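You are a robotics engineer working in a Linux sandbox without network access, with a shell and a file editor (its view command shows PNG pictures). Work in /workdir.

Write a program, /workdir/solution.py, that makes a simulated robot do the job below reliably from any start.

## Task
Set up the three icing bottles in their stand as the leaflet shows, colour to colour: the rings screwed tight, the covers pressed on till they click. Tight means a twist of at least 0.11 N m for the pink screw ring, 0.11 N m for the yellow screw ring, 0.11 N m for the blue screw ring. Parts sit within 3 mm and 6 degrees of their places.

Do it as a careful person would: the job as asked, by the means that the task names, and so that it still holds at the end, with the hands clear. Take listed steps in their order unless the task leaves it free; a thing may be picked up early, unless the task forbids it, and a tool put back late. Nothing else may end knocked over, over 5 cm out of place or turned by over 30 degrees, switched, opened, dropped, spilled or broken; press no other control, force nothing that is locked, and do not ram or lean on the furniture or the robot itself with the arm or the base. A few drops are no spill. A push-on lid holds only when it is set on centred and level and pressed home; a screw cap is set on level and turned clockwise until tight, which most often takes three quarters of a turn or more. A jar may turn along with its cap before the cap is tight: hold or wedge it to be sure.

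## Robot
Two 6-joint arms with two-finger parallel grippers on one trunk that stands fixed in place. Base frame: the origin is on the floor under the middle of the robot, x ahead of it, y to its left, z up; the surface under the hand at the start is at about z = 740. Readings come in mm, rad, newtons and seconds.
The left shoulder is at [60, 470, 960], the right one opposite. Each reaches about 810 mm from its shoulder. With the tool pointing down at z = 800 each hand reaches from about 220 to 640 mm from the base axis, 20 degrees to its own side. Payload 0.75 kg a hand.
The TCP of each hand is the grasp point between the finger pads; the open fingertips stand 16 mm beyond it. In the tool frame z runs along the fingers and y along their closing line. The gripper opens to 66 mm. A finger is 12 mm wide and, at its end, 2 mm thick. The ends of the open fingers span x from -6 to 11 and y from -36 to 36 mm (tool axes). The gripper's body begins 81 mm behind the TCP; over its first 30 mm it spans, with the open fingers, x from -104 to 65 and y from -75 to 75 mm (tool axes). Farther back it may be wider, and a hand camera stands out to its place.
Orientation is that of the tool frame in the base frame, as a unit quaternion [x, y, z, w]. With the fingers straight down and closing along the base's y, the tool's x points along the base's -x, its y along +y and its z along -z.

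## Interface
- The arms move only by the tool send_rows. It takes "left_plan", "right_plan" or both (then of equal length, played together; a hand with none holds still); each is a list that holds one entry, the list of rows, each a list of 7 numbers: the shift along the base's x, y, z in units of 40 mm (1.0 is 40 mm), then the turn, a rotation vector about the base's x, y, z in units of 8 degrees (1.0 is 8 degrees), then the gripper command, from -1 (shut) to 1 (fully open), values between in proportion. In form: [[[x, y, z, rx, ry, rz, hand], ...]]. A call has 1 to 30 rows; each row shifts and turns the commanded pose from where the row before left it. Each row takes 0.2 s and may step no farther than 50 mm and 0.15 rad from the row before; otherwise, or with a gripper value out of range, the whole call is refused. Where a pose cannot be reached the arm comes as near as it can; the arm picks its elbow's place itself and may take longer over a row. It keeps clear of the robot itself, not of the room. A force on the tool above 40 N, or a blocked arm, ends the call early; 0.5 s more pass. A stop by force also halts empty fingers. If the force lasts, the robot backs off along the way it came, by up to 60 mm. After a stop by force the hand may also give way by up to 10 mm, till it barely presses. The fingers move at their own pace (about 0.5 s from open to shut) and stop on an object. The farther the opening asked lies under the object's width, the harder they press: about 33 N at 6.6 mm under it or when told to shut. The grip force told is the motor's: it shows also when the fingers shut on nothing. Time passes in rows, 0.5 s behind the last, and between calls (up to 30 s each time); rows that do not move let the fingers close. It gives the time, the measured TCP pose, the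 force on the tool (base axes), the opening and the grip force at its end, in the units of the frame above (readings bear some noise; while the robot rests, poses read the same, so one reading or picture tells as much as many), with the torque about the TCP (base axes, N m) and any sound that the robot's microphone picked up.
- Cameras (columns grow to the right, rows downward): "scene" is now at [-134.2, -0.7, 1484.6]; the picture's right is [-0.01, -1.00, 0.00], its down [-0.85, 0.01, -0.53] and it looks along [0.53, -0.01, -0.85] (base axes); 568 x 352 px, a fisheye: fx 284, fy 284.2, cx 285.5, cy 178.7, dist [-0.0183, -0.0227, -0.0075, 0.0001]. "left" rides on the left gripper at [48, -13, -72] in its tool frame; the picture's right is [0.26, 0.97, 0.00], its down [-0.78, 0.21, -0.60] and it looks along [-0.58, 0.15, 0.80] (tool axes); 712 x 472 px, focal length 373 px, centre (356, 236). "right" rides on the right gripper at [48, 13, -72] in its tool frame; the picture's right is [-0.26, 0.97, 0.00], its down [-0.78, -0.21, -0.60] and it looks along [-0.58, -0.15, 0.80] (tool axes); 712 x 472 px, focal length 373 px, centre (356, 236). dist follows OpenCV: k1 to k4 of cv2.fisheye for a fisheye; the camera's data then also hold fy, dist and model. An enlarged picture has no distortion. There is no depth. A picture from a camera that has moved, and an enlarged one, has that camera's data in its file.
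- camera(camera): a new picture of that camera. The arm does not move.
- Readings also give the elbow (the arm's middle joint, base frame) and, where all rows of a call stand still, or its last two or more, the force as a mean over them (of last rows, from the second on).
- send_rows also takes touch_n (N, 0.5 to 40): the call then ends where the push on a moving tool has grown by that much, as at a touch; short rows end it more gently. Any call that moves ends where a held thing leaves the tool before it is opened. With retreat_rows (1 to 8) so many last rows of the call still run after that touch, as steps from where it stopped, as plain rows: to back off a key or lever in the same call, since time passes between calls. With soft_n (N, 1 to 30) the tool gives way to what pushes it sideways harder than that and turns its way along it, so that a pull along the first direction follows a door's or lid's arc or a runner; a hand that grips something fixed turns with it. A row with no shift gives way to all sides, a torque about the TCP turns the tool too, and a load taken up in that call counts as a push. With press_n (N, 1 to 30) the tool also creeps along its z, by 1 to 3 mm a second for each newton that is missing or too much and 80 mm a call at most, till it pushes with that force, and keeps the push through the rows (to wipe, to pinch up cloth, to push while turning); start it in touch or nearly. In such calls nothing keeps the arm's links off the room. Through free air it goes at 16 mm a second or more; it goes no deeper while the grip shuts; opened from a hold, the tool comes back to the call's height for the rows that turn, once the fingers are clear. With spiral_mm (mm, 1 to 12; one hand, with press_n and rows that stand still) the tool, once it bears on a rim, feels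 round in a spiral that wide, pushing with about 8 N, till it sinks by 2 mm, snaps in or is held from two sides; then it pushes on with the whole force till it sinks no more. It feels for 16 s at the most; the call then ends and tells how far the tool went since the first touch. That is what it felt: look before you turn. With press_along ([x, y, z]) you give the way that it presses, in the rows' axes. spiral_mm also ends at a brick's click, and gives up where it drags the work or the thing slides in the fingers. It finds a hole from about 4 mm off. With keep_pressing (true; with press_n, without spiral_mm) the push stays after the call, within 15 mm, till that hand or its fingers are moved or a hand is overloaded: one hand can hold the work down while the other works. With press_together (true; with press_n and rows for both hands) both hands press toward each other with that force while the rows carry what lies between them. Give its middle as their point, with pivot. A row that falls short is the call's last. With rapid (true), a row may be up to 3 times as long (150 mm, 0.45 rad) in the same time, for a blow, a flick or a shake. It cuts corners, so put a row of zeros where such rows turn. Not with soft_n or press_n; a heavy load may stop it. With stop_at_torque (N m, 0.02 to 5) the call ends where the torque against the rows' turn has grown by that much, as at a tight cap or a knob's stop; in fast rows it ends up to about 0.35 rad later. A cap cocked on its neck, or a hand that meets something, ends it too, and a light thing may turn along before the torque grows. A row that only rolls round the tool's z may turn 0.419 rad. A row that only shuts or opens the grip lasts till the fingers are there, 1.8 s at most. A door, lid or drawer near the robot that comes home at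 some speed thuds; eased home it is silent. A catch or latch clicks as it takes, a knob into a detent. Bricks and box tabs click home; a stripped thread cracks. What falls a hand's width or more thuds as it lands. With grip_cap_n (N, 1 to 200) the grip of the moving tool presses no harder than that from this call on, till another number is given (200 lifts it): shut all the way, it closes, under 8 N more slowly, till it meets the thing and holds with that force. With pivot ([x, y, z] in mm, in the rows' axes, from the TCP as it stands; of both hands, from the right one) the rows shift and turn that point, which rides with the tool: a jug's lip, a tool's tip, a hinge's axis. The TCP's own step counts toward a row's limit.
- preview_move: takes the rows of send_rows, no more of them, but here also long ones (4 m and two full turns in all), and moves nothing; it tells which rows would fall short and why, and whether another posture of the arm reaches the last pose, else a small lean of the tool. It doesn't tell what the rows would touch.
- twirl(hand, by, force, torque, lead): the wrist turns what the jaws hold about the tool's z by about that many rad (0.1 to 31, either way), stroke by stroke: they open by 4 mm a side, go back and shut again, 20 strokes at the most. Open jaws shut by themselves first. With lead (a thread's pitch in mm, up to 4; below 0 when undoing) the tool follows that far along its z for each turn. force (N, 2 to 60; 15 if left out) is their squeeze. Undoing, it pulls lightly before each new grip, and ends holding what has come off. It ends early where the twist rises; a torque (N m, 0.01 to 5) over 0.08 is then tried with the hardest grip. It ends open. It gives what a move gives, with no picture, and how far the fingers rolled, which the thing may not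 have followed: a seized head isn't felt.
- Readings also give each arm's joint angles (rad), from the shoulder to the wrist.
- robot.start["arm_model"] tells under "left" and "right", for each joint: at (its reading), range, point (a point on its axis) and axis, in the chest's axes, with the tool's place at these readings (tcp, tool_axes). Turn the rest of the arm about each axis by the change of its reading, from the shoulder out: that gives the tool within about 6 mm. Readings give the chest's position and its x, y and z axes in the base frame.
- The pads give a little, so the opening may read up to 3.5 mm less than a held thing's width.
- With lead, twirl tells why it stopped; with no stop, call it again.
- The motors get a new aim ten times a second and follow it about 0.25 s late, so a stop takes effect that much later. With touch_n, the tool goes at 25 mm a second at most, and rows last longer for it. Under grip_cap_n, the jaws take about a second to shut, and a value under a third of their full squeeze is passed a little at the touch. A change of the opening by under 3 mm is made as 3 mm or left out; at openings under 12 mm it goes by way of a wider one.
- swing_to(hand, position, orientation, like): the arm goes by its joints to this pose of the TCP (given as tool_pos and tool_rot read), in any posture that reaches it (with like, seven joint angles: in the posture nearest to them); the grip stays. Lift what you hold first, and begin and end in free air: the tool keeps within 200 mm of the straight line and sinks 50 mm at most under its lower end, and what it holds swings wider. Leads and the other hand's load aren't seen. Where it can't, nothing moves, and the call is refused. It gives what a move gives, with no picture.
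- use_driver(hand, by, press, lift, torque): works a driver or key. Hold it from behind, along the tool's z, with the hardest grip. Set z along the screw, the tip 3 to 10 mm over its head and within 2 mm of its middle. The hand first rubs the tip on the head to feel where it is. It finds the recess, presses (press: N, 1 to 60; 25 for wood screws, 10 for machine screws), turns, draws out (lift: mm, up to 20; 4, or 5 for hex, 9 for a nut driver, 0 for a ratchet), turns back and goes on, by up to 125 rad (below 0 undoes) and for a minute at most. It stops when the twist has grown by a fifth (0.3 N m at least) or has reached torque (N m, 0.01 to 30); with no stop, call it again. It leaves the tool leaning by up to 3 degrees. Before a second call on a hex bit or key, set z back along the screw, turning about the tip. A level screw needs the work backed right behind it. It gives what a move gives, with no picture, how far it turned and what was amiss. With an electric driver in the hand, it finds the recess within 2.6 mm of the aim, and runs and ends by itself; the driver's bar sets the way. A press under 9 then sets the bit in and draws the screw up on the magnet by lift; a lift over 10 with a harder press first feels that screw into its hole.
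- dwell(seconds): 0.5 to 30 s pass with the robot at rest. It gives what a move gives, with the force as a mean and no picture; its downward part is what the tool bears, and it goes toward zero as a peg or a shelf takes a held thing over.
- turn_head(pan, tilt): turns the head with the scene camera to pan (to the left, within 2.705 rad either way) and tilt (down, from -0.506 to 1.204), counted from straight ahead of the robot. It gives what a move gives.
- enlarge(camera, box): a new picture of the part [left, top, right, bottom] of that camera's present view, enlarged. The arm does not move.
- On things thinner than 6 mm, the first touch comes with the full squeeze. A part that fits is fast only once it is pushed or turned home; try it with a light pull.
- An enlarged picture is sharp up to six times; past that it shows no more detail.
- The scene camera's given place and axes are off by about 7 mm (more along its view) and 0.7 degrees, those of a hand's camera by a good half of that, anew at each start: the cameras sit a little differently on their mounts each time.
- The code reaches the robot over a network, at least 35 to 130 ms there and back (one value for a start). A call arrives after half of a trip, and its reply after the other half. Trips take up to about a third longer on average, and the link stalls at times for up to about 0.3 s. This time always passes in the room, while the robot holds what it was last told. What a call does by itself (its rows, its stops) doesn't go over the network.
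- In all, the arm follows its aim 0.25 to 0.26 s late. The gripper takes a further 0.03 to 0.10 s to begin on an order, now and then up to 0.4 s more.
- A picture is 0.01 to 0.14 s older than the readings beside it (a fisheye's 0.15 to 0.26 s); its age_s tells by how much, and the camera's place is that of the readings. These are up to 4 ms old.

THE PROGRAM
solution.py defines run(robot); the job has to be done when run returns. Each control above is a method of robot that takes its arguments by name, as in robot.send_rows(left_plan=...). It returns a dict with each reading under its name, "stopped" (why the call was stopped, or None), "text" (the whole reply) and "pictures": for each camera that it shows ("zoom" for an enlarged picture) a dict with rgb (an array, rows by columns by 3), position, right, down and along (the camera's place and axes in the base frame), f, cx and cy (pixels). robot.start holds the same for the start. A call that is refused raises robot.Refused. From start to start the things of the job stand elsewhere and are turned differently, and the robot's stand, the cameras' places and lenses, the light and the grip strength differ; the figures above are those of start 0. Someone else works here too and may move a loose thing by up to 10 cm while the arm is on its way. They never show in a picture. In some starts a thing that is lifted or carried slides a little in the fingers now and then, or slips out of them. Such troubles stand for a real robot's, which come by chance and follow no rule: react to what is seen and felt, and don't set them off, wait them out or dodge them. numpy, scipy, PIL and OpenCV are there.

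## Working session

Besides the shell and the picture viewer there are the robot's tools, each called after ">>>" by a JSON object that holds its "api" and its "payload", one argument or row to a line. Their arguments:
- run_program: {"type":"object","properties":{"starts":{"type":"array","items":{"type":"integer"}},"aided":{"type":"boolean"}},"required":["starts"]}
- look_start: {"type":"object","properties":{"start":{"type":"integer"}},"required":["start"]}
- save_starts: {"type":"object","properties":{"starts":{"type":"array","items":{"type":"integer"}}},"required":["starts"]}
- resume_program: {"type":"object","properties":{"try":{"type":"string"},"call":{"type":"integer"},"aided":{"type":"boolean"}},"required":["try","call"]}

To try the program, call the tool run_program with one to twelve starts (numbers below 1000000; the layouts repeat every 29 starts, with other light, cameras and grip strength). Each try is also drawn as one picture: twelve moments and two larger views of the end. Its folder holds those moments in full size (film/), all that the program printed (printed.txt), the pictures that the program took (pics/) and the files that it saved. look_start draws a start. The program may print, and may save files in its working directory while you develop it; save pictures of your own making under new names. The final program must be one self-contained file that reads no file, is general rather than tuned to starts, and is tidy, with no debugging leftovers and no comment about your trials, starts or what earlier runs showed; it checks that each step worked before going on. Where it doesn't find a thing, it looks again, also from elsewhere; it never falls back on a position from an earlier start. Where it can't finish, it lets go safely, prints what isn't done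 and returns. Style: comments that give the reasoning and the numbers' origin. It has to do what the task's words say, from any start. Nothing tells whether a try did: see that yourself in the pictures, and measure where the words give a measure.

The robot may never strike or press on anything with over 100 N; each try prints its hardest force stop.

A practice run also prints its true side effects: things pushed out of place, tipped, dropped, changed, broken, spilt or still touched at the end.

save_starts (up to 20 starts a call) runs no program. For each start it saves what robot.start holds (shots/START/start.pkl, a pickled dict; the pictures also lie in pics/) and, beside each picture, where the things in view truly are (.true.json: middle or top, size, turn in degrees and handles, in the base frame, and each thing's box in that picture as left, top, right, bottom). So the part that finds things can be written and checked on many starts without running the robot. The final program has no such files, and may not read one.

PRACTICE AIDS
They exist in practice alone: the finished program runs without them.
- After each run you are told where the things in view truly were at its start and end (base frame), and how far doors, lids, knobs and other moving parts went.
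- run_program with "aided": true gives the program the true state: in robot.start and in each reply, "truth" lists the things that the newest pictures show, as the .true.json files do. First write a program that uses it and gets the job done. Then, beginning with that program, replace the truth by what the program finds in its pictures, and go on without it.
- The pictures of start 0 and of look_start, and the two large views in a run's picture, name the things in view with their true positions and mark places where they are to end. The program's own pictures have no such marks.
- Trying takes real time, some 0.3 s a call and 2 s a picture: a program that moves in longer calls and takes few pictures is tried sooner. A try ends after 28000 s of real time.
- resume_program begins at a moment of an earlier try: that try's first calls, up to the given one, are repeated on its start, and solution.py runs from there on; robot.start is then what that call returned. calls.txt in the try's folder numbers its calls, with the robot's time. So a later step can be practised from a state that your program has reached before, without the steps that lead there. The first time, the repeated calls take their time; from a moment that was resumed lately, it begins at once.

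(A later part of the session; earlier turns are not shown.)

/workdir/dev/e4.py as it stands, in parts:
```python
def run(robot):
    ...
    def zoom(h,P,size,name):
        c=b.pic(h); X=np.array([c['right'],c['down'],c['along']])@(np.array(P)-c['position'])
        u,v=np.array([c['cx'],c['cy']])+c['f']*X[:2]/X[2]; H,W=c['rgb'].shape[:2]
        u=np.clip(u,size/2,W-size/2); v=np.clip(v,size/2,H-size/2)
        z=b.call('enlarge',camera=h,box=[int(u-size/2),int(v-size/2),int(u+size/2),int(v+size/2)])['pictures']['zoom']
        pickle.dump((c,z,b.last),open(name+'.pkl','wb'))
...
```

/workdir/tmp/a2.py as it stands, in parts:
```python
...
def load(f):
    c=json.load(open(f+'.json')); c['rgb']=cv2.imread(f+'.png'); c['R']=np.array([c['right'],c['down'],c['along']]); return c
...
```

View /workdir/tmp/m.png

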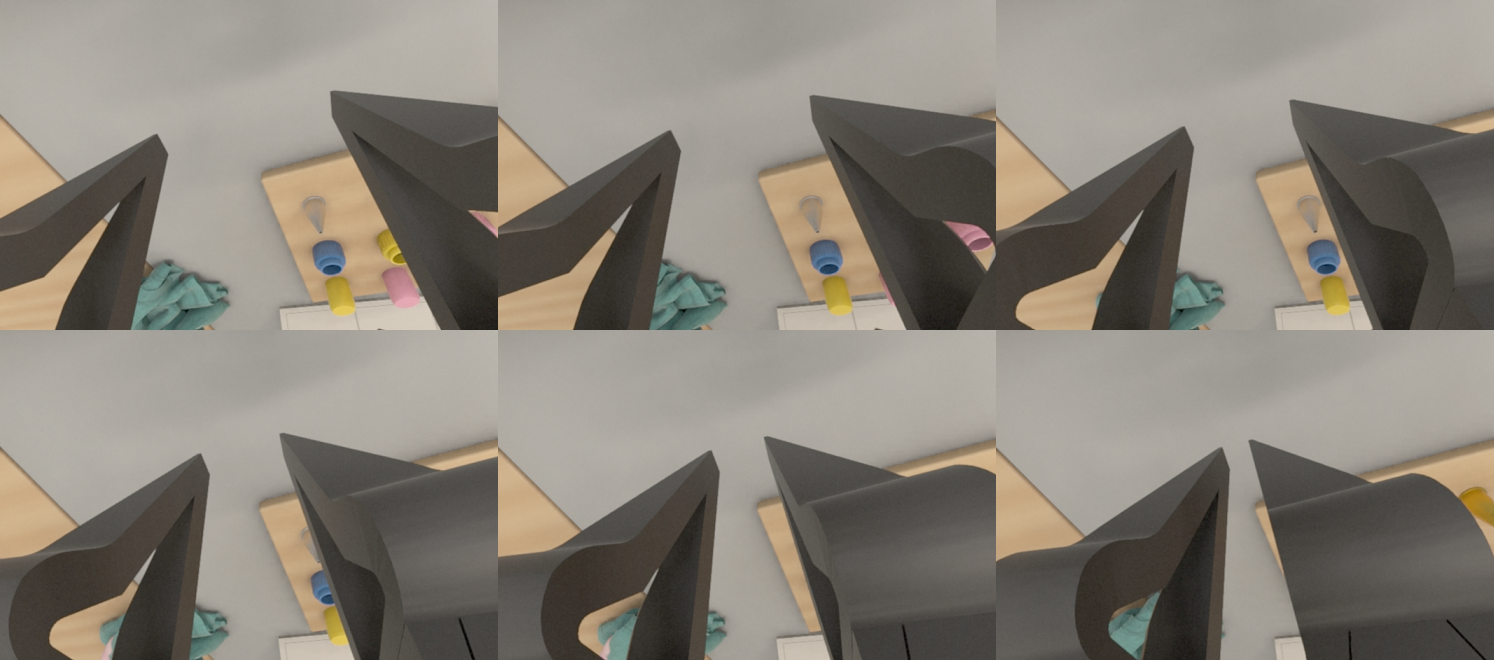

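```bash
cd /workdir; mkdir -p src; cat > src/p1_geom.py <<'E'
import itertools

import cv2
import numpy as np
from scipy.optimize import least_squares
from scipy.spatial.transform import Rotation

UP = np.array([0.0, 0.0, 1.0])


# ---------------------------------------------------------------- frames
# A pose is a 4 x 4 matrix in mm. A "step" is six numbers: a shift, then a
# rotation vector about the pose's own origin.

def frame(rotation=None, position=(0, 0, 0)):
    pose = np.eye(4)
    pose[:3, :3] = np.eye(3) if rotation is None else rotation
    pose[:3, 3] = position
    return pose


def turn(vector):
    return cv2.Rodrigues(np.asarray(vector, float))[0]


def turn_vector(rotation):
    return Rotation.from_matrix(rotation).as_rotvec()


def upright(position, yaw=0.0):
    return frame(turn(UP * yaw), position)


def yaw_of(pose):
    return np.arctan2(pose[1, 0], pose[0, 0])


def lean_of(pose):
    return np.arccos(np.clip(pose[2, 2], -1, 1))


def wrap(angle, period=2 * np.pi):
    return (angle + period / 2) % period - period / 2


def inverse(pose):
    return frame(pose[:3, :3].T, -pose[:3, :3].T @ pose[:3, 3])


def apply(pose, points):
    return np.asarray(points, float) @ pose[:3, :3].T + pose[:3, 3]


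def stepped(pose, step):
    return frame(turn(step[3:]) @ pose[:3, :3], pose[:3, 3] + step[:3])


def shifted(pose, shift):
    return frame(pose[:3, :3], pose[:3, 3] + shift)


def step_between(start, end):
    return np.r_[end[:3, 3] - start[:3, 3], turn_vector(end[:3, :3] @ start[:3, :3].T)]


def unit(vectors):
    return vectors / np.maximum(np.linalg.norm(vectors, axis=-1, keepdims=True), 1e-9)


# ---------------------------------------------------------------- shapes

class Shape:
    """A solid stacked from level sections, and the lines that it shows.

    A level is (z, radius) for a circle, or (z, radius, half_x, half_y) for a
    rectangle grown by that radius. `creases` numbers the levels whose rim
    shows even inside the outline; `marks` are further lines on level faces,
    each (x, y, *level).
    """
    CORNERS = 48

    def __init__(self, levels, creases=(), marks=(), spacing=1.5):
        self.levels = np.array([tuple(level) + (0,) * (4 - len(level)) for level in levels], float)
        self.height = self.levels[-1, 0]
        self.radius = np.max(self.levels[:, 1] + np.hypot(self.levels[:, 2], self.levels[:, 3]))
        self.mesh = np.array([self.section(*level) for level in self.levels])
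        ahead = np.roll(self.mesh, -1, axis=1)
        walls = unit(np.cross(ahead[:-1] - self.mesh[:-1] + ahead[1:] - self.mesh[1:],
                              self.mesh[1:] - self.mesh[:-1] + ahead[1:] - ahead[:-1]))
        flat = np.tile(UP, (self.CORNERS, 1))
        faces = np.concatenate([[-flat], walls, [flat]])
        edges = []      # start, end, the normals of the two faces that meet there, always shown
        for i, ring in enumerate(self.mesh):
            convex = np.all(faces[i + 1][:, 2] >= faces[i][:, 2] - 1e-6)
            if convex or i in creases:
                edges.append((ring, ahead[i], faces[i], faces[i + 1], i in creases))
        for i, wall in enumerate(walls):
            edges.append((self.mesh[i], self.mesh[i + 1], wall, np.roll(wall, 1, axis=0), False))
        for x, y, *level in marks:
            ring = self.section(*level) + (x, y, 0)
            edges.append((ring, np.roll(ring, -1, axis=0), flat, flat, True))
        rows = []
        for starts, ends, first, second, shown in edges:
            for a, b, n1, n2 in zip(starts, ends, first, second):
                length = np.linalg.norm(b - a)
                count = max(1, round(length / spacing))
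                for k in range(count if length > 0.3 else 0):
                    rows.append(np.r_[a + (b - a) * (k + 0.5) / count, (b - a) / length, n1, n2,
                                      shown, length / count])
        rows = np.array(rows)
        self.points, self.tangents, self.first, self.second = np.split(rows[:, :12], 4, axis=1)
        self.shown, self.lengths = rows[:, 12] > 0, rows[:, 13]

    def section(self, z, radius, half_x=0.0, half_y=0.0):
        angle = (np.arange(self.CORNERS) + 0.5) * 2 * np.pi / self.CORNERS
        cos, sin = np.cos(angle), np.sin(angle)
        return np.c_[half_x * np.sign(cos) + radius * cos, half_y * np.sign(sin) + radius * sin,
                     np.full(self.CORNERS, z)]

    def holds(self, points, margin=0.0):
        """Which of these points (own frame) lie in the solid grown by the margin."""
        z = points[..., 2]
        radius, half_x, half_y = (np.interp(z, self.levels[:, 0], self.levels[:, k]) for k in (1, 2, 3))
        x, y = np.abs(points[..., 0]) - half_x, np.abs(points[..., 1]) - half_y
        out = np.hypot(np.maximum(x, 0), np.maximum(y, 0)) + np.minimum(np.maximum(x, y), 0) - radius
        return (out < margin) & (z > -margin) & (z < self.height + margin)

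    def lines_seen_from(self, eye):
        """The samples on the outline and on open creases, for an eye in the own frame."""
        sight = eye - self.points
        first = np.einsum('ij,ij->i', sight, self.first) > 0
        second = np.einsum('ij,ij->i', sight, self.second) > 0
        index = np.flatnonzero((first != second) | (self.shown & first))
        reach = np.geomspace(0.6, self.height + self.radius, 24)
        rays = self.points[index, None] + unit(sight[index])[:, None] * reach[:, None]
        return index[~self.holds(rays, -0.12).any(axis=1)]

E
cat > dev/shapes.py <<'E'
def mk_shapes(P):
    S={}
    g=P['stand']; w=g['pocket']
    S['stand']=Shape([(0,1,122,52),(.9,2.3,122,52),(3,3,122,52),(37,3,122,52),(39.1,2.1,122,52),(40,.1,122,52)],marks=[(x,-g['dot'],40,g['dr']) for x in(-g['pitch'],0,g['pitch'])]+[(x,0,40,.1,w,w) for x in(-g['pitch'],0,g['pitch'])],spacing=3)
    g=P['bottle']; c=g['c']; a=g['a']-c; t=g['top']
    S['bottle']=Shape([(0,.1,a,a),(.3*c,.7*c,a,a),(c,c,a,a),(t-c,c,a,a),(t-.3*c,.7*c,a,a),(t,.1,a,a),(t+.01,g['rs']),(g['zn'],g['rn']),(82,g['rn'])],creases=[8],marks=[(0,0,82,g['bore'])],spacing=2)
    g=P['coupler']
    S['coupler']=Shape([(0,g['rs']),(g['z1'],g['rs']),(g['z1']+.01,g['rf']),(g['z2'],g['rf']),(g['z2']+.01,g['ru']),(g['z3'],g['ru']),(24,g['rt'])],creases=[3,6],marks=[(0,0,24,g['bore'])],spacing=1)
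    for n in('silver','gold','black'):
        g=P['nozzle']
        S[n]=Shape([(0,g['rf']),(g['z1'],g['rf']),(g['z1']+.01,g['r']),(g['z2'],g['r2']),(34,P[n]['rt'])],creases=[2,4] if n=='silver' else [],spacing=1)
    g=P['ring']
    S['ring']=Shape([(0,g['r']),(g['z1'],g['r']),(g['z2'],g['r2']),(g['z2']+.01,g['rc']),(g['z3'],g['rc']),(g['h'],g['rt'])],creases=[5],marks=[(0,0,g['h'],g['bore'])])
    g=P['cover']
    S['cover']=Shape([(0,g['r']),(g['z1'],g['r']),(g['h'],g['rt'])],creases=[2])
    return S
P0=dict(stand=dict(pocket=19.3,dot=36,dr=8,pitch=80),bottle=dict(c=3,a=18,top=62,rs=15,zn=69,rn=13,bore=8.7),
 coupler=dict(rs=8,z1=10,rf=11.5,z2=13,ru=7.8,z3=21,rt=6.5,bore=5),nozzle=dict(rf=11,z1=1,r=9,z2=13,r2=8.8),silver=dict(rt=2.3),gold=dict(rt=4.5),black=dict(rt=5.5),
 ring=dict(r=16.2,z1=17.5,z2=19,r2=15,rc=11.7,z3=24,h=25.5,rt=11,bore=9.5),cover=dict(r=15,z1=32,h=36,rt=13.3))
E
cat > src/p2_view.py <<'E'

# ---------------------------------------------------------------- pictures

def given_eye(picture):
    """The camera's pose as the robot tells it: x right, y down, z along the view."""
    axes = np.array([picture['right'], picture['down'], picture['along']]).T
    return frame(Rotation.from_matrix(axes).as_matrix(), picture['position'])


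class Fit:
    """A shape matched to a picture."""

    def __init__(self, pose, support, length, information):
        self.pose = pose
        self.support = support          # share of the visible lines that lie on an edge
        self.length = length            # mm of line in view
        self.information = information  # inverse covariance of a step, from the picture alone


class View:
    """One undistorted picture, with the pose of its camera and its colour edges."""

    def __init__(self, picture, eye):
        self.rgb = np.ascontiguousarray(picture['rgb'])
        self.size = np.array(self.rgb.shape[1::-1])
        self.f = picture['f']
        self.centre = np.array([picture['cx'], picture['cy']]) - 0.5
        self.eye = eye
        self.free = np.ones(self.rgb.shape[:2], np.uint8)     # 0 where fingers hide the view
        # On logarithms an edge counts the same in any light and colour cast.
        # Changes of colour weigh more than changes of brightness, which
        # shadows also make.
        opponent = np.array([[0.33, 0.33, 0.33], [1.2, -1.2, 0], [0.5, 0.5, -1]], np.float32)
        level = float(np.median(self.rgb))
        tones = cv2.transform(np.log(cv2.GaussianBlur(self.rgb.astype(np.float32), (0, 0), 0.9)
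                                     + 0.35 * level), opponent)
        self.slopes = [cv2.Scharr(tones, cv2.CV_32F, dx, 1 - dx, scale=1 / 32) for dx in (1, 0)]
        self.grain = max(float(np.median(np.linalg.norm(self.slopes[0][::3, ::3], axis=2))), 0.002)

    def project(self, points):
        local = apply(inverse(self.eye), points)
        return self.centre + self.f * local[..., :2] / np.maximum(local[..., 2:], 1.0)

    def on_level(self, pixels, z):
        """Where the rays through these pixels meet the level z."""
        flat = (np.asarray(pixels, float) - self.centre) / self.f
        rays = np.concatenate([flat, np.ones(flat.shape[:-1] + (1,))], axis=-1) @ self.eye[:3, :3].T
        return self.eye[:3, 3] + rays * (z - self.eye[2, 3]) / np.minimum(rays[..., 2:], -1e-3)

    def is_open(self, pixels):
        """Which pixels lie in the picture and not on a finger."""
        inside = np.all((pixels > 2) & (pixels < self.size - 3), axis=-1)
        at = np.clip(np.rint(pixels), 0, self.size - 1).astype(int)
        return inside & (self.free[at[..., 1], at[..., 0]] > 0)

    def lines(self, shape, pose, others=()):
        """The shape's visible line samples: points, pixels, normals in the picture, lengths."""
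        eye = self.eye[:3, 3]
        index = shape.lines_seen_from(apply(inverse(pose), eye))
        points = apply(pose, shape.points[index])
        pixels = self.project(points)
        keep = self.is_open(pixels) & ((points - eye) @ self.eye[:3, 2] > 20)
        for other, at in others:
            reach = np.linspace(1.5, np.linalg.norm(at[:3, 3] - pose[:3, 3]) + other.radius
                                + other.height, 50)
            rays = points[:, None] + unit(eye - points)[:, None] * reach[:, None]
            rays = apply(inverse(at), rays)
            keep &= ~(other.holds(rays, 0.0) | (other.holds(rays, 0.8) & (reach > 5))).any(axis=1)
        index, points, pixels = index[keep], points[keep], pixels[keep]
        along = self.project(points + 0.05 * shape.tangents[index] @ pose[:3, :3].T) - pixels
        return points, pixels, unit(along)[:, ::-1] * (1, -1), shape.lengths[index]

    def edge_strength(self, pixels, normals):
        """The colour slope across each line less half that along it, in units of the grain.

        `pixels` holds a row of trial places for each of the normals.
        """
        places = pixels.astype(np.float32)
        dx, dy = (cv2.remap(slope, places, None, cv2.INTER_LINEAR) for slope in self.slopes)
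        nx, ny = (normals[:, k, None, None].astype(np.float32) for k in (0, 1))
        across = np.linalg.norm(dx * nx + dy * ny, axis=2)
        along = np.linalg.norm(dx * ny - dy * nx, axis=2)
        return np.maximum(across - 0.5 * along, 0) / self.grain * self.is_open(pixels)

    def nearest_edges(self, pixels, normals, width):
        """For each line sample: how far along its normal the edge lies, and how clear it is."""
        offsets = np.linspace(-2.5 * width, 2.5 * width, 31)
        strength = self.edge_strength(pixels[:, None] + normals[:, None] * offsets[:, None], normals)
        before, peak, after = strength[:, :-2], strength[:, 1:-1], strength[:, 2:]
        merit = ((peak >= before) & (peak > after)) * peak / (peak + 8) \
            * np.exp(-0.5 * (offsets[1:-1] / width) ** 2)
        row, best = np.arange(len(pixels)), merit.argmax(axis=1)
        before, peak, after = before[row, best], peak[row, best], after[row, best]
        fine = np.clip(0.5 * (after - before) / np.maximum(2 * peak - before - after, 1e-6), -1, 1)
        clear = peak ** 2 / (peak ** 2 + 9) * (merit[row, best] > 0)
        return offsets[best + 1] + fine * (offsets[1] - offsets[0]), clear

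    def pixel_shift(self, points, normals, origin):
        """How far each sample moves along its normal for a step about the origin."""
        local = apply(inverse(self.eye), points)
        depth = local[:, 2:]
        pull = np.c_[normals, -np.sum(normals * local[:, :2], axis=1, keepdims=True) / depth] \
            * self.f / depth @ self.eye[:3, :3].T
        return np.c_[pull, np.cross(points - origin, pull)]

    def search(self, shape, pose, reach, axes=np.eye(3)[:2], others=()):
        """The pose, shifted up to `reach` mm along two axes, whose lines meet the most edges."""
        points, pixels, normals, lengths = self.lines(shape, pose, others)
        if len(points) < 10:
            return pose
        few = slice(None, None, 1 + len(points) // 130)
        pitch = 1.8 * np.linalg.norm(points.mean(axis=0) - self.eye[:3, 3]) / self.f
        ticks = np.linspace(-reach, reach, min(2 * int(reach / pitch) + 3, 71))
        shifts = np.array(list(itertools.product(ticks, ticks))) @ axes
        strength = self.edge_strength(self.project(points[few, None] + shifts), normals[few])
        score = lengths[few] @ (strength ** 2 / (strength ** 2 + 16))
        score *= 1 - 0.1 * np.sum(shifts ** 2, axis=1) / reach ** 2
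        return shifted(pose, shifts[score.argmax()])

    def fit(self, shape, pose, spread, axes=np.eye(3), prior=None, others=(), width=4.0):
        """Draws the shape's lines onto the nearest edges.

        `spread` holds the standard deviations of a step from the prior pose,
        along and about the columns of `axes`.
        """
        prior = pose if prior is None else prior
        basis = np.kron(np.eye(2), axes)
        stiffness = basis @ np.diag(1 / np.square(spread)) @ basis.T
        for width in np.geomspace(width, 1.2, 9):
            points, pixels, normals, lengths = self.lines(shape, pose, others)
            if len(points) < 8:
                return Fit(pose, 0.0, 0.0, np.zeros((6, 6)))
            miss, clear = self.nearest_edges(pixels, normals, width)
            rows = self.pixel_shift(points, normals, pose[:3, 3])
            away = step_between(pose, prior)
            step = np.zeros(6)
            for _ in range(3):
                # Neighbouring samples err together: about 4 mm of line count
                # as one reading that is good to half a pixel.
                weight = lengths * clear / (1 + ((miss - rows @ step) / (0.6 * width)) ** 2) ** 2
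                information = rows.T @ (rows * weight[:, None])
                step = np.linalg.solve(information + stiffness, rows.T @ (weight * miss) + stiffness @ away)
            pose = stepped(pose, step)
        support = lengths @ (clear * (np.abs(miss - rows @ step) < 1.5)) / lengths.sum()
        return Fit(pose, support, lengths.sum(), information)

E
cat > dev/viz.py <<'E'
import pickle
np.set_printoptions(precision=2,suppress=True,linewidth=170)
def draw(v,items,scale=1,im=None,others=(),gamma=.8):
    if im is None:
        im=cv2.resize((255*(v.rgb[...,::-1]/255.)**gamma).astype(np.uint8),None,fx=scale,fy=scale,interpolation=cv2.INTER_CUBIC)
        im[cv2.resize(v.free,im.shape[1::-1],interpolation=0)==0]//=2
    for k,(sh,pose) in enumerate(items):
        pts,px,n,l=v.lines(sh,pose,[o for j,o in enumerate(items) if j!=k]+list(others))
        if not len(px): continue
        miss,clear=v.nearest_edges(px,n,1.2)
        for p,m,c in zip(px,miss,clear):
            cv2.circle(im,tuple(np.rint(((p+.5)*scale-.5)*16).astype(int)),14,(0,255,0) if abs(m)<1.5 and c>.4 else (0,0,255),-1,cv2.LINE_AA,4)
    return im
def tile(ims,c,out='tmp/m.png',size=None):
    if size: ims=[cv2.resize(i,None,fx=size/max(i.shape[:2]),fy=size/max(i.shape[:2]),interpolation=cv2.INTER_AREA) for i in ims]
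    H=max(i.shape[0] for i in ims);W=max(i.shape[1] for i in ims)
    ims=[cv2.copyMakeBorder(i,0,H-i.shape[0],0,W-i.shape[1],0) for i in ims]
    while len(ims)%c: ims.append(ims[0]*0)
    cv2.imwrite(out,np.vstack([np.hstack(ims[i:i+c]) for i in range(0,len(ims),c)]))
E
cat > tmp/a7.py <<'E'
for f in('src/p1_geom.py','src/p2_view.py','dev/shapes.py','dev/viz.py'): exec(open(f).read())
import time,copy
P=copy.deepcopy(P0); S=mk_shapes(P)
items=[('silver','silver',[473,-243,754],0),('black','black',[473,-173,754],0),('gold','gold',[473,-103,754],0),('silver2','silver',[473,-243,754],0),('ring','ring',[548,-243,754],0),('ring2','ring',[548,-173,754],0),('cover','cover',[623,-173,754],0),('pocket','stand',[501,119,740],-88),('coupler','coupler',[519,409,747],0),('coupler2','coupler',[519,409,747],0),('neck','bottle',[633,426,754],-81),('neck2','bottle',[633,426,754],-81)]
V=[];poses=[]
for n,s,p,yaw in items:
    c,z,l=pickle.load(open(f'runs/007_start5/{n}.pkl','rb')); v=View(z,given_eye(z)); V.append(v)
    t=time.time(); pose=v.search(S[s],upright(p,np.radians(yaw)),16); pose=v.search(S[s],pose,3)
    f=v.fit(S[s],pose,[10,10,10,.05,.05,.05],width=12); f=v.fit(S[s],f.pose,[10,10,10,.05,.05,.05],width=5); poses.append(f.pose)
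    print(n,round(f.support,2),round(f.length),f.pose[:3,3]-p,np.degrees(lean_of(f.pose)).round(1),round(time.time()-t,2),v.grain)
pickle.dump((items,poses),open('tmp/zp.pkl','wb'))
tile([draw(v,[(S[i[1]],p)])[::-1,::-1][:,120:592] for v,i,p in zip(V,items,poses)],4,size=400)
E
python3 tmp/a7.py
```

```text
silver 0.47 166 [ 3.6   4.95 -0.09] 1.7 0.12 0.0032912101596593857
black 0.69 135 [-1.57  2.9   4.69] 4.0 0.14 0.003293869085609913
gold 0.71 132 [-3.06  2.86  6.15] 2.2 0.13 0.0032127737067639828
silver2 0.69 173 [-1.38  3.72  6.03] 5.4 0.1 0.002943210070952773
ring 0.57 260 [2.56 4.05 2.15] 3.0 0.09 0.004240936599671841
ring2 0.56 286 [-0.1   4.01  0.5 ] 2.0 0.1 0.0037519249599426985
cover 0.64 207 [2.5  4.   1.38] 2.2 0.13 0.003224731422960758
pocket 0.69 267 [-0.9  -3.02  0.01] 0.5 0.11 0.005528278648853302
coupler 0.82 224 [-2.4   3.51  4.31] 1.7 0.11 0.0025361531879752874
coupler2 0.81 222 [-1.1  -2.87  4.78] 2.5 0.12 0.0023785512894392014
neck 0.56 289 [5.66 7.11 0.44] 2.0 0.1 0.0037714254576712847
neck2 0.48 301 [-1.37 -4.67 -0.59] 3.8 0.11 0.0033694307785481215
```

View /workdir/tmp/m.png

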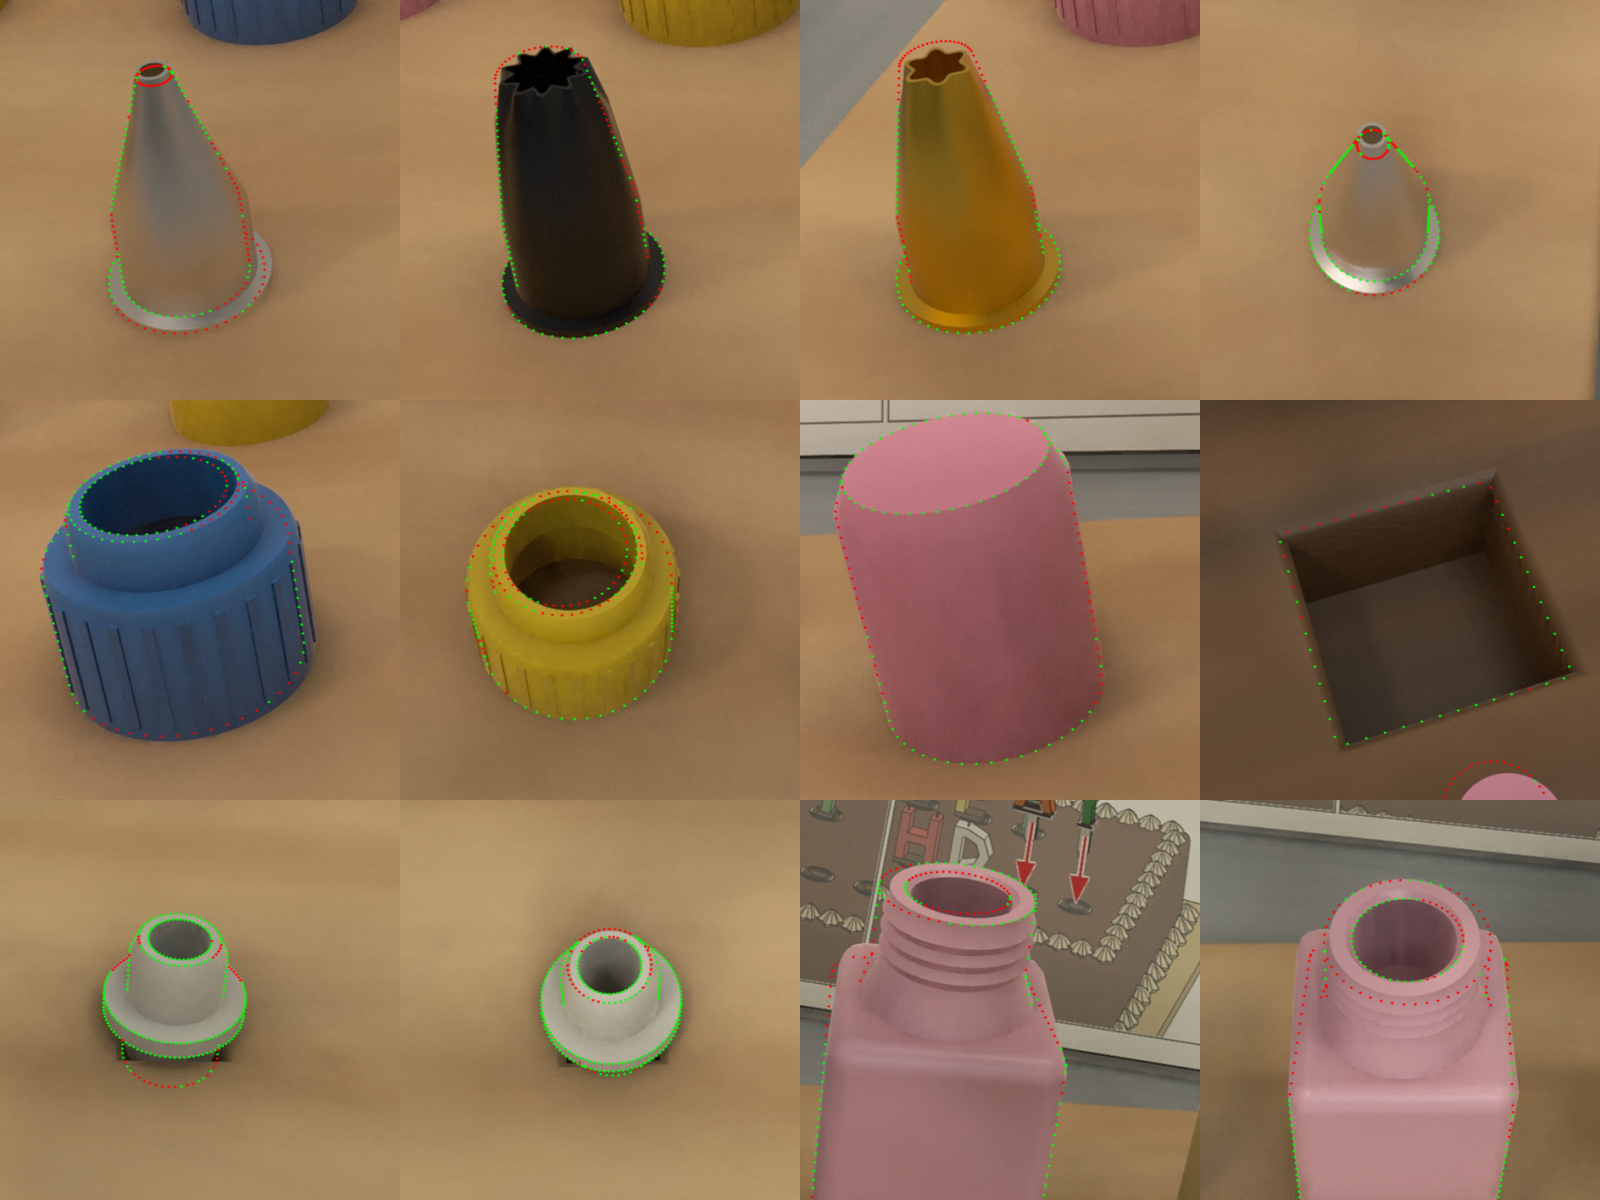

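```bash
cd /workdir && ls -la . dev src tmp runs && cat dev/base.py dev/kin.py dev/base2.py
```

```text
.:
total 44
drwxr-xr-x  9 agent agent 4096 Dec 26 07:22 .
drwxr-xr-x 22 root  root  4096 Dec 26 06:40 ..
drwxr-xr-x  2 agent agent 4096 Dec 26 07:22 dev
drwxr-xr-x  2 agent agent 4096 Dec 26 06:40 pics
drwxr-xr-x  9 agent agent 4096 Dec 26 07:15 runs
drwxr-xr-x 31 agent agent 4096 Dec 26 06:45 shots
-rw-r--r--  1 agent agent 5513 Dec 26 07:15 solution.py
drwxr-xr-x  2 agent agent 4096 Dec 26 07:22 src
drwxr-xr-x  3 agent agent 4096 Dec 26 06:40 start0
drwxr-xr-x  2 agent agent 4096 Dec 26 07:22 tmp

dev:
total 44
drwxr-xr-x 2 agent agent 4096 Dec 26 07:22 .
drwxr-xr-x 9 agent agent 4096 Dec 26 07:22 ..
-rw-r--r-- 1 agent agent 2119 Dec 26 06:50 base.py
-rw-r--r-- 1 agent agent 1366 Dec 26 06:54 base2.py
-rw-r--r-- 1 agent agent 1077 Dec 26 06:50 e2.py
-rw-r--r-- 1 agent agent 1329 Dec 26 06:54 e3.py
-rw-r--r-- 1 agent agent 1864 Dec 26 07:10 e4.py
-rw-r--r-- 1 agent agent  753 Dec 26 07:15 e5.py
-rw-r--r-- 1 agent agent 1298 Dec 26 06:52 kin.py
-rw-r--r-- 1 agent agent 1672 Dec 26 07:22 shapes.py
-rw-r--r-- 1 agent agent 1198 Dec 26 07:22 viz.py

runs:
total 36
drwxr-xr-x 9 agent agent 4096 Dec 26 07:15 .
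drwxr-xr-x 9 agent agent 4096 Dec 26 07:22 ..
drwxr-xr-x 4 agent agent 4096 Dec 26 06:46 003_start0
drwxr-xr-x 4 agent agent 4096 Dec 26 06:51 004_start0
drwxr-xr-x 4 agent agent 4096 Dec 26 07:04 005_start0
drwxr-xr-x 4 agent agent 4096 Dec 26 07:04 005_start5
drwxr-xr-x 4 agent agent 4096 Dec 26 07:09 006_start5
drwxr-xr-x 4 agent agent 4096 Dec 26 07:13 007_start5
drwxr-xr-x 4 agent agent 4096 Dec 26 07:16 008_start5

src:
total 24
drwxr-xr-x 2 agent agent 4096 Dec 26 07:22 .
drwxr-xr-x 9 agent agent 4096 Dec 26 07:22 ..
-rw-r--r-- 1 agent agent 5452 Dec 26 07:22 p1_geom.py
-rw-r--r-- 1 agent agent 8138 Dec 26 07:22 p2_view.py

tmp:
total 16336
drwxr-xr-x 2 agent agent    4096 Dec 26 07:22 .
drwxr-xr-x 9 agent agent    4096 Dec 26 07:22 ..
-rw-r--r-- 1 agent agent     887 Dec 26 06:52 a1.py
-rw-r--r-- 1 agent agent    1132 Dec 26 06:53 a2.py
-rw-r--r-- 1 agent agent    1188 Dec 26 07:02 a3.py
-rw-r--r-- 1 agent agent    2357 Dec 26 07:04 a4.py
-rw-r--r-- 1 agent agent     528 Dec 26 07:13 a5.py
-rw-r--r-- 1 agent agent     537 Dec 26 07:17 a6.py
-rw-r--r-- 1 agent agent    1228 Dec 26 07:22 a7.py
-rw-r--r-- 1 agent agent 1982999 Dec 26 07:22 m.png
-rw-r--r-- 1 agent agent   67666 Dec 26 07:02 m2.png
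-rw-r--r-- 1 agent agent     627 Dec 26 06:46 mont.py
-rw-r--r-- 1 agent agent    4037 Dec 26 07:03 sfm.py
-rw-r--r-- 1 agent agent     797 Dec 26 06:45 sheet.py
-rw-r--r-- 1 agent agent 3038968 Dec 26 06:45 sheet0.png
-rw-r--r-- 1 agent agent 3112288 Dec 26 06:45 sheet12.png
-rw-r--r-- 1 agent agent 3054408 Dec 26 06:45 sheet18.png
-rw-r--r-- 1 agent agent 2523229 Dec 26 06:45 sheet24.png
-rw-r--r-- 1 agent agent 2880111 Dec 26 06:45 sheet6.png
-rw-r--r-- 1 agent agent    2425 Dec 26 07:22 zp.pkl
import numpy as np, pickle, cv2
from scipy.spatial.transform import Rotation as Rot
np.set_printoptions(precision=2,suppress=True,linewidth=160)
SH={'left':np.array([60,470,960.]),'right':np.array([60,-470,960.])}
def ori(az,tilt):
    return (Rot.from_euler('z',az,degrees=True)*Rot.from_euler('y',-tilt,degrees=True)).as_matrix()@np.diag([-1.,1,-1])
def azim(h,p):
    d=np.array(p)[:2]-SH[h][:2]; return np.degrees(np.arctan2(d[1],d[0]))
class B:
    def __init__(s,robot):
        s.r=robot; s.last=robot.start; s.log=[]; s.n=0
        s.cmd={h:s.pose(h) for h in SH}; s.grip={h:1. for h in SH}
    def pose(s,h):
        return np.array(s.last[h+'_tool_pos'],float),Rot.from_quat(s.last[h+'_tool_rot']).as_matrix()
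    def call(s,name,**k):
        r=getattr(s.r,name)(**k); s.n+=1
        if 'left_tool_pos' in r: s.last=r
        s.log.append((s.n,name,k,{a:(b if a!='pictures' else {c:{x:y for x,y in p.items() if x!='rgb'} for c,p in b.items()}) for a,b in r.items()},{a:b for a,b in s.last.items() if a not in('pictures','truth','text')}))
        return r
    def save(s): pickle.dump(s.log,open('log.pkl','wb'))
    def show(s,h,tag=''):
        p,R=s.pose(h); L=s.last
        print(s.n,tag,h,'t',L['clock'],'p',p,'err',p-s.cmd[h][0],'rerr',np.degrees(Rot.from_matrix(R@s.cmd[h][1].T).as_rotvec()),'F',L[h+'_force'],'M',L[h+'_moment'],'op',L[h+'_opening'],L[h+'_grip_force'],L['stopped'],L.get('sound',''))
    def move(s,h,p=None,R=None,g=None,step=30,rs=0.12,hold=0,**k):
        p0,R0=s.cmd[h]
        p=p0 if p is None else np.array(p,float); R=R0 if R is None else R
        if g is not None: s.grip[h]=g
        rv=Rot.from_matrix(R@R0.T).as_rotvec()
        n=int(max(1,np.ceil(np.linalg.norm(p-p0)/step),np.ceil(np.linalg.norm(rv)/rs)))
        rows=[list((p-p0)/n/40)+list(np.degrees(rv)/n/8)+[s.grip[h]]]*n+[[0]*6+[s.grip[h]]]*hold
        rows=[[float(x) for x in r] for r in rows]
        for i in range(0,len(rows),30):
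            r=s.call('send_rows',**{h+'_plan':[rows[i:i+30]]},**k)
        s.cmd[h]=(p,R)
        return r
    def pic(s,c): return s.call('camera',camera=c)['pictures'][c]
class Kin:
    IDX=[0,1,3,4,5,6]
    def __init__(s,start,h):
        m=start['arm_model'][h]; C=np.array(start['chest axes']).T; c=np.array(start['chest position'])
        s.q0=np.array(m['at'])[s.IDX]; s.lim=np.array(m['range'])[s.IDX]
        s.pt=np.array(m['point'])[s.IDX]@C.T+c; a=np.array(m['axis'])[s.IDX]@C.T; s.ax=a/np.linalg.norm(a,axis=1)[:,None]
        s.p0=C@np.array(m['tcp'])+c; s.R0=Rot.from_matrix(C@np.array(m['tool_axes']).T).as_matrix()
    def chain(s,q):
        R=np.eye(3);t=np.zeros(3);P=[];A=[]
        for i in range(6):
            P.append(R@s.pt[i]+t);A.append(R@s.ax[i])
            r=cv2.Rodrigues(s.ax[i]*(q[i]-s.q0[i]))[0]
            t=t+R@(s.pt[i]-r@s.pt[i]); R=R@r
        return R@s.p0+t,R@s.R0,np.array(P),np.array(A)
    def fk(s,q): return s.chain(q)[:2]
    def jac(s,q):
        p,R,P,A=s.chain(q); return np.vstack([np.cross(A,p-P).T,A.T])
    def ik(s,p,R,q):
        q=np.array(q,float); W=np.array([1,1,1,200,200,200.])
        for i in range(60):
            p1,R1,P,A=s.chain(q); J=np.vstack([np.cross(A,p1-P).T,A.T])*W[:,None]
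            e=np.r_[p-p1,cv2.Rodrigues(R@R1.T)[0].ravel()]*W
            if np.abs(e).max()<1e-3: break
            dq=np.linalg.solve(J.T@J+1*np.eye(6),J.T@e); dq*=min(1,0.3/np.abs(dq).max()); q+=dq
        return q
class B2(B):
    def __init__(s,robot):
        super().__init__(robot); s.K={h:Kin(robot.start,h) for h in SH}
        s.qc={h:s.K[h].ik(*s.cmd[h],s.K[h].q0) for h in SH}
        pickle.dump({k:v for k,v in robot.start.items() if k!='pictures'},open('start.pkl','wb'))
        s.rec=[]
    def q(s,h):
        return s.K[h].ik(*s.pose(h),np.array(s.last[h+'_joint angles'])[Kin.IDX])
    def qrows(s,h,qs,**k):
        rows=[]; p0,R0=s.cmd[h]
        for q in qs:
            p,R=s.K[h].fk(q)
            rows.append([float(x) for x in list((p-p0)/40)+list(np.degrees(Rot.from_matrix(R@R0.T).as_rotvec())/8)+[s.grip[h]]]); p0,R0=p,R
        for i in range(0,len(rows),30): r=s.call('send_rows',**{h+'_plan':[rows[i:i+30]]},**k)
        s.cmd[h]=(p0,R0); s.qc[h]=np.array(qs[-1]); return r
    def move(s,h,*a,**k):
        r=super().move(h,*a,**k); s.qc[h]=s.K[h].ik(*s.cmd[h],s.q(h)); return r
    def note(s,h,tag,pic=False):
        d=dict(h=h,tag=tag,qc=s.qc[h].copy(),q=s.q(h),qr=np.array(s.last[h+'_joint angles'])[Kin.IDX],pose=s.pose(h),F=np.r_[s.last[h+'_force'],s.last[h+'_moment']],t=s.last['clock'],op=s.last[h+'_opening'])
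        if pic:
            c=dict(s.pic(h)); d['png']=cv2.imencode('.png',c.pop('rgb')[...,::-1])[1].tobytes(); d['cam']=c
        s.rec.append(d)
    def save(s):
        super().save(); pickle.dump(s.rec,open('rec.pkl','wb'))
```

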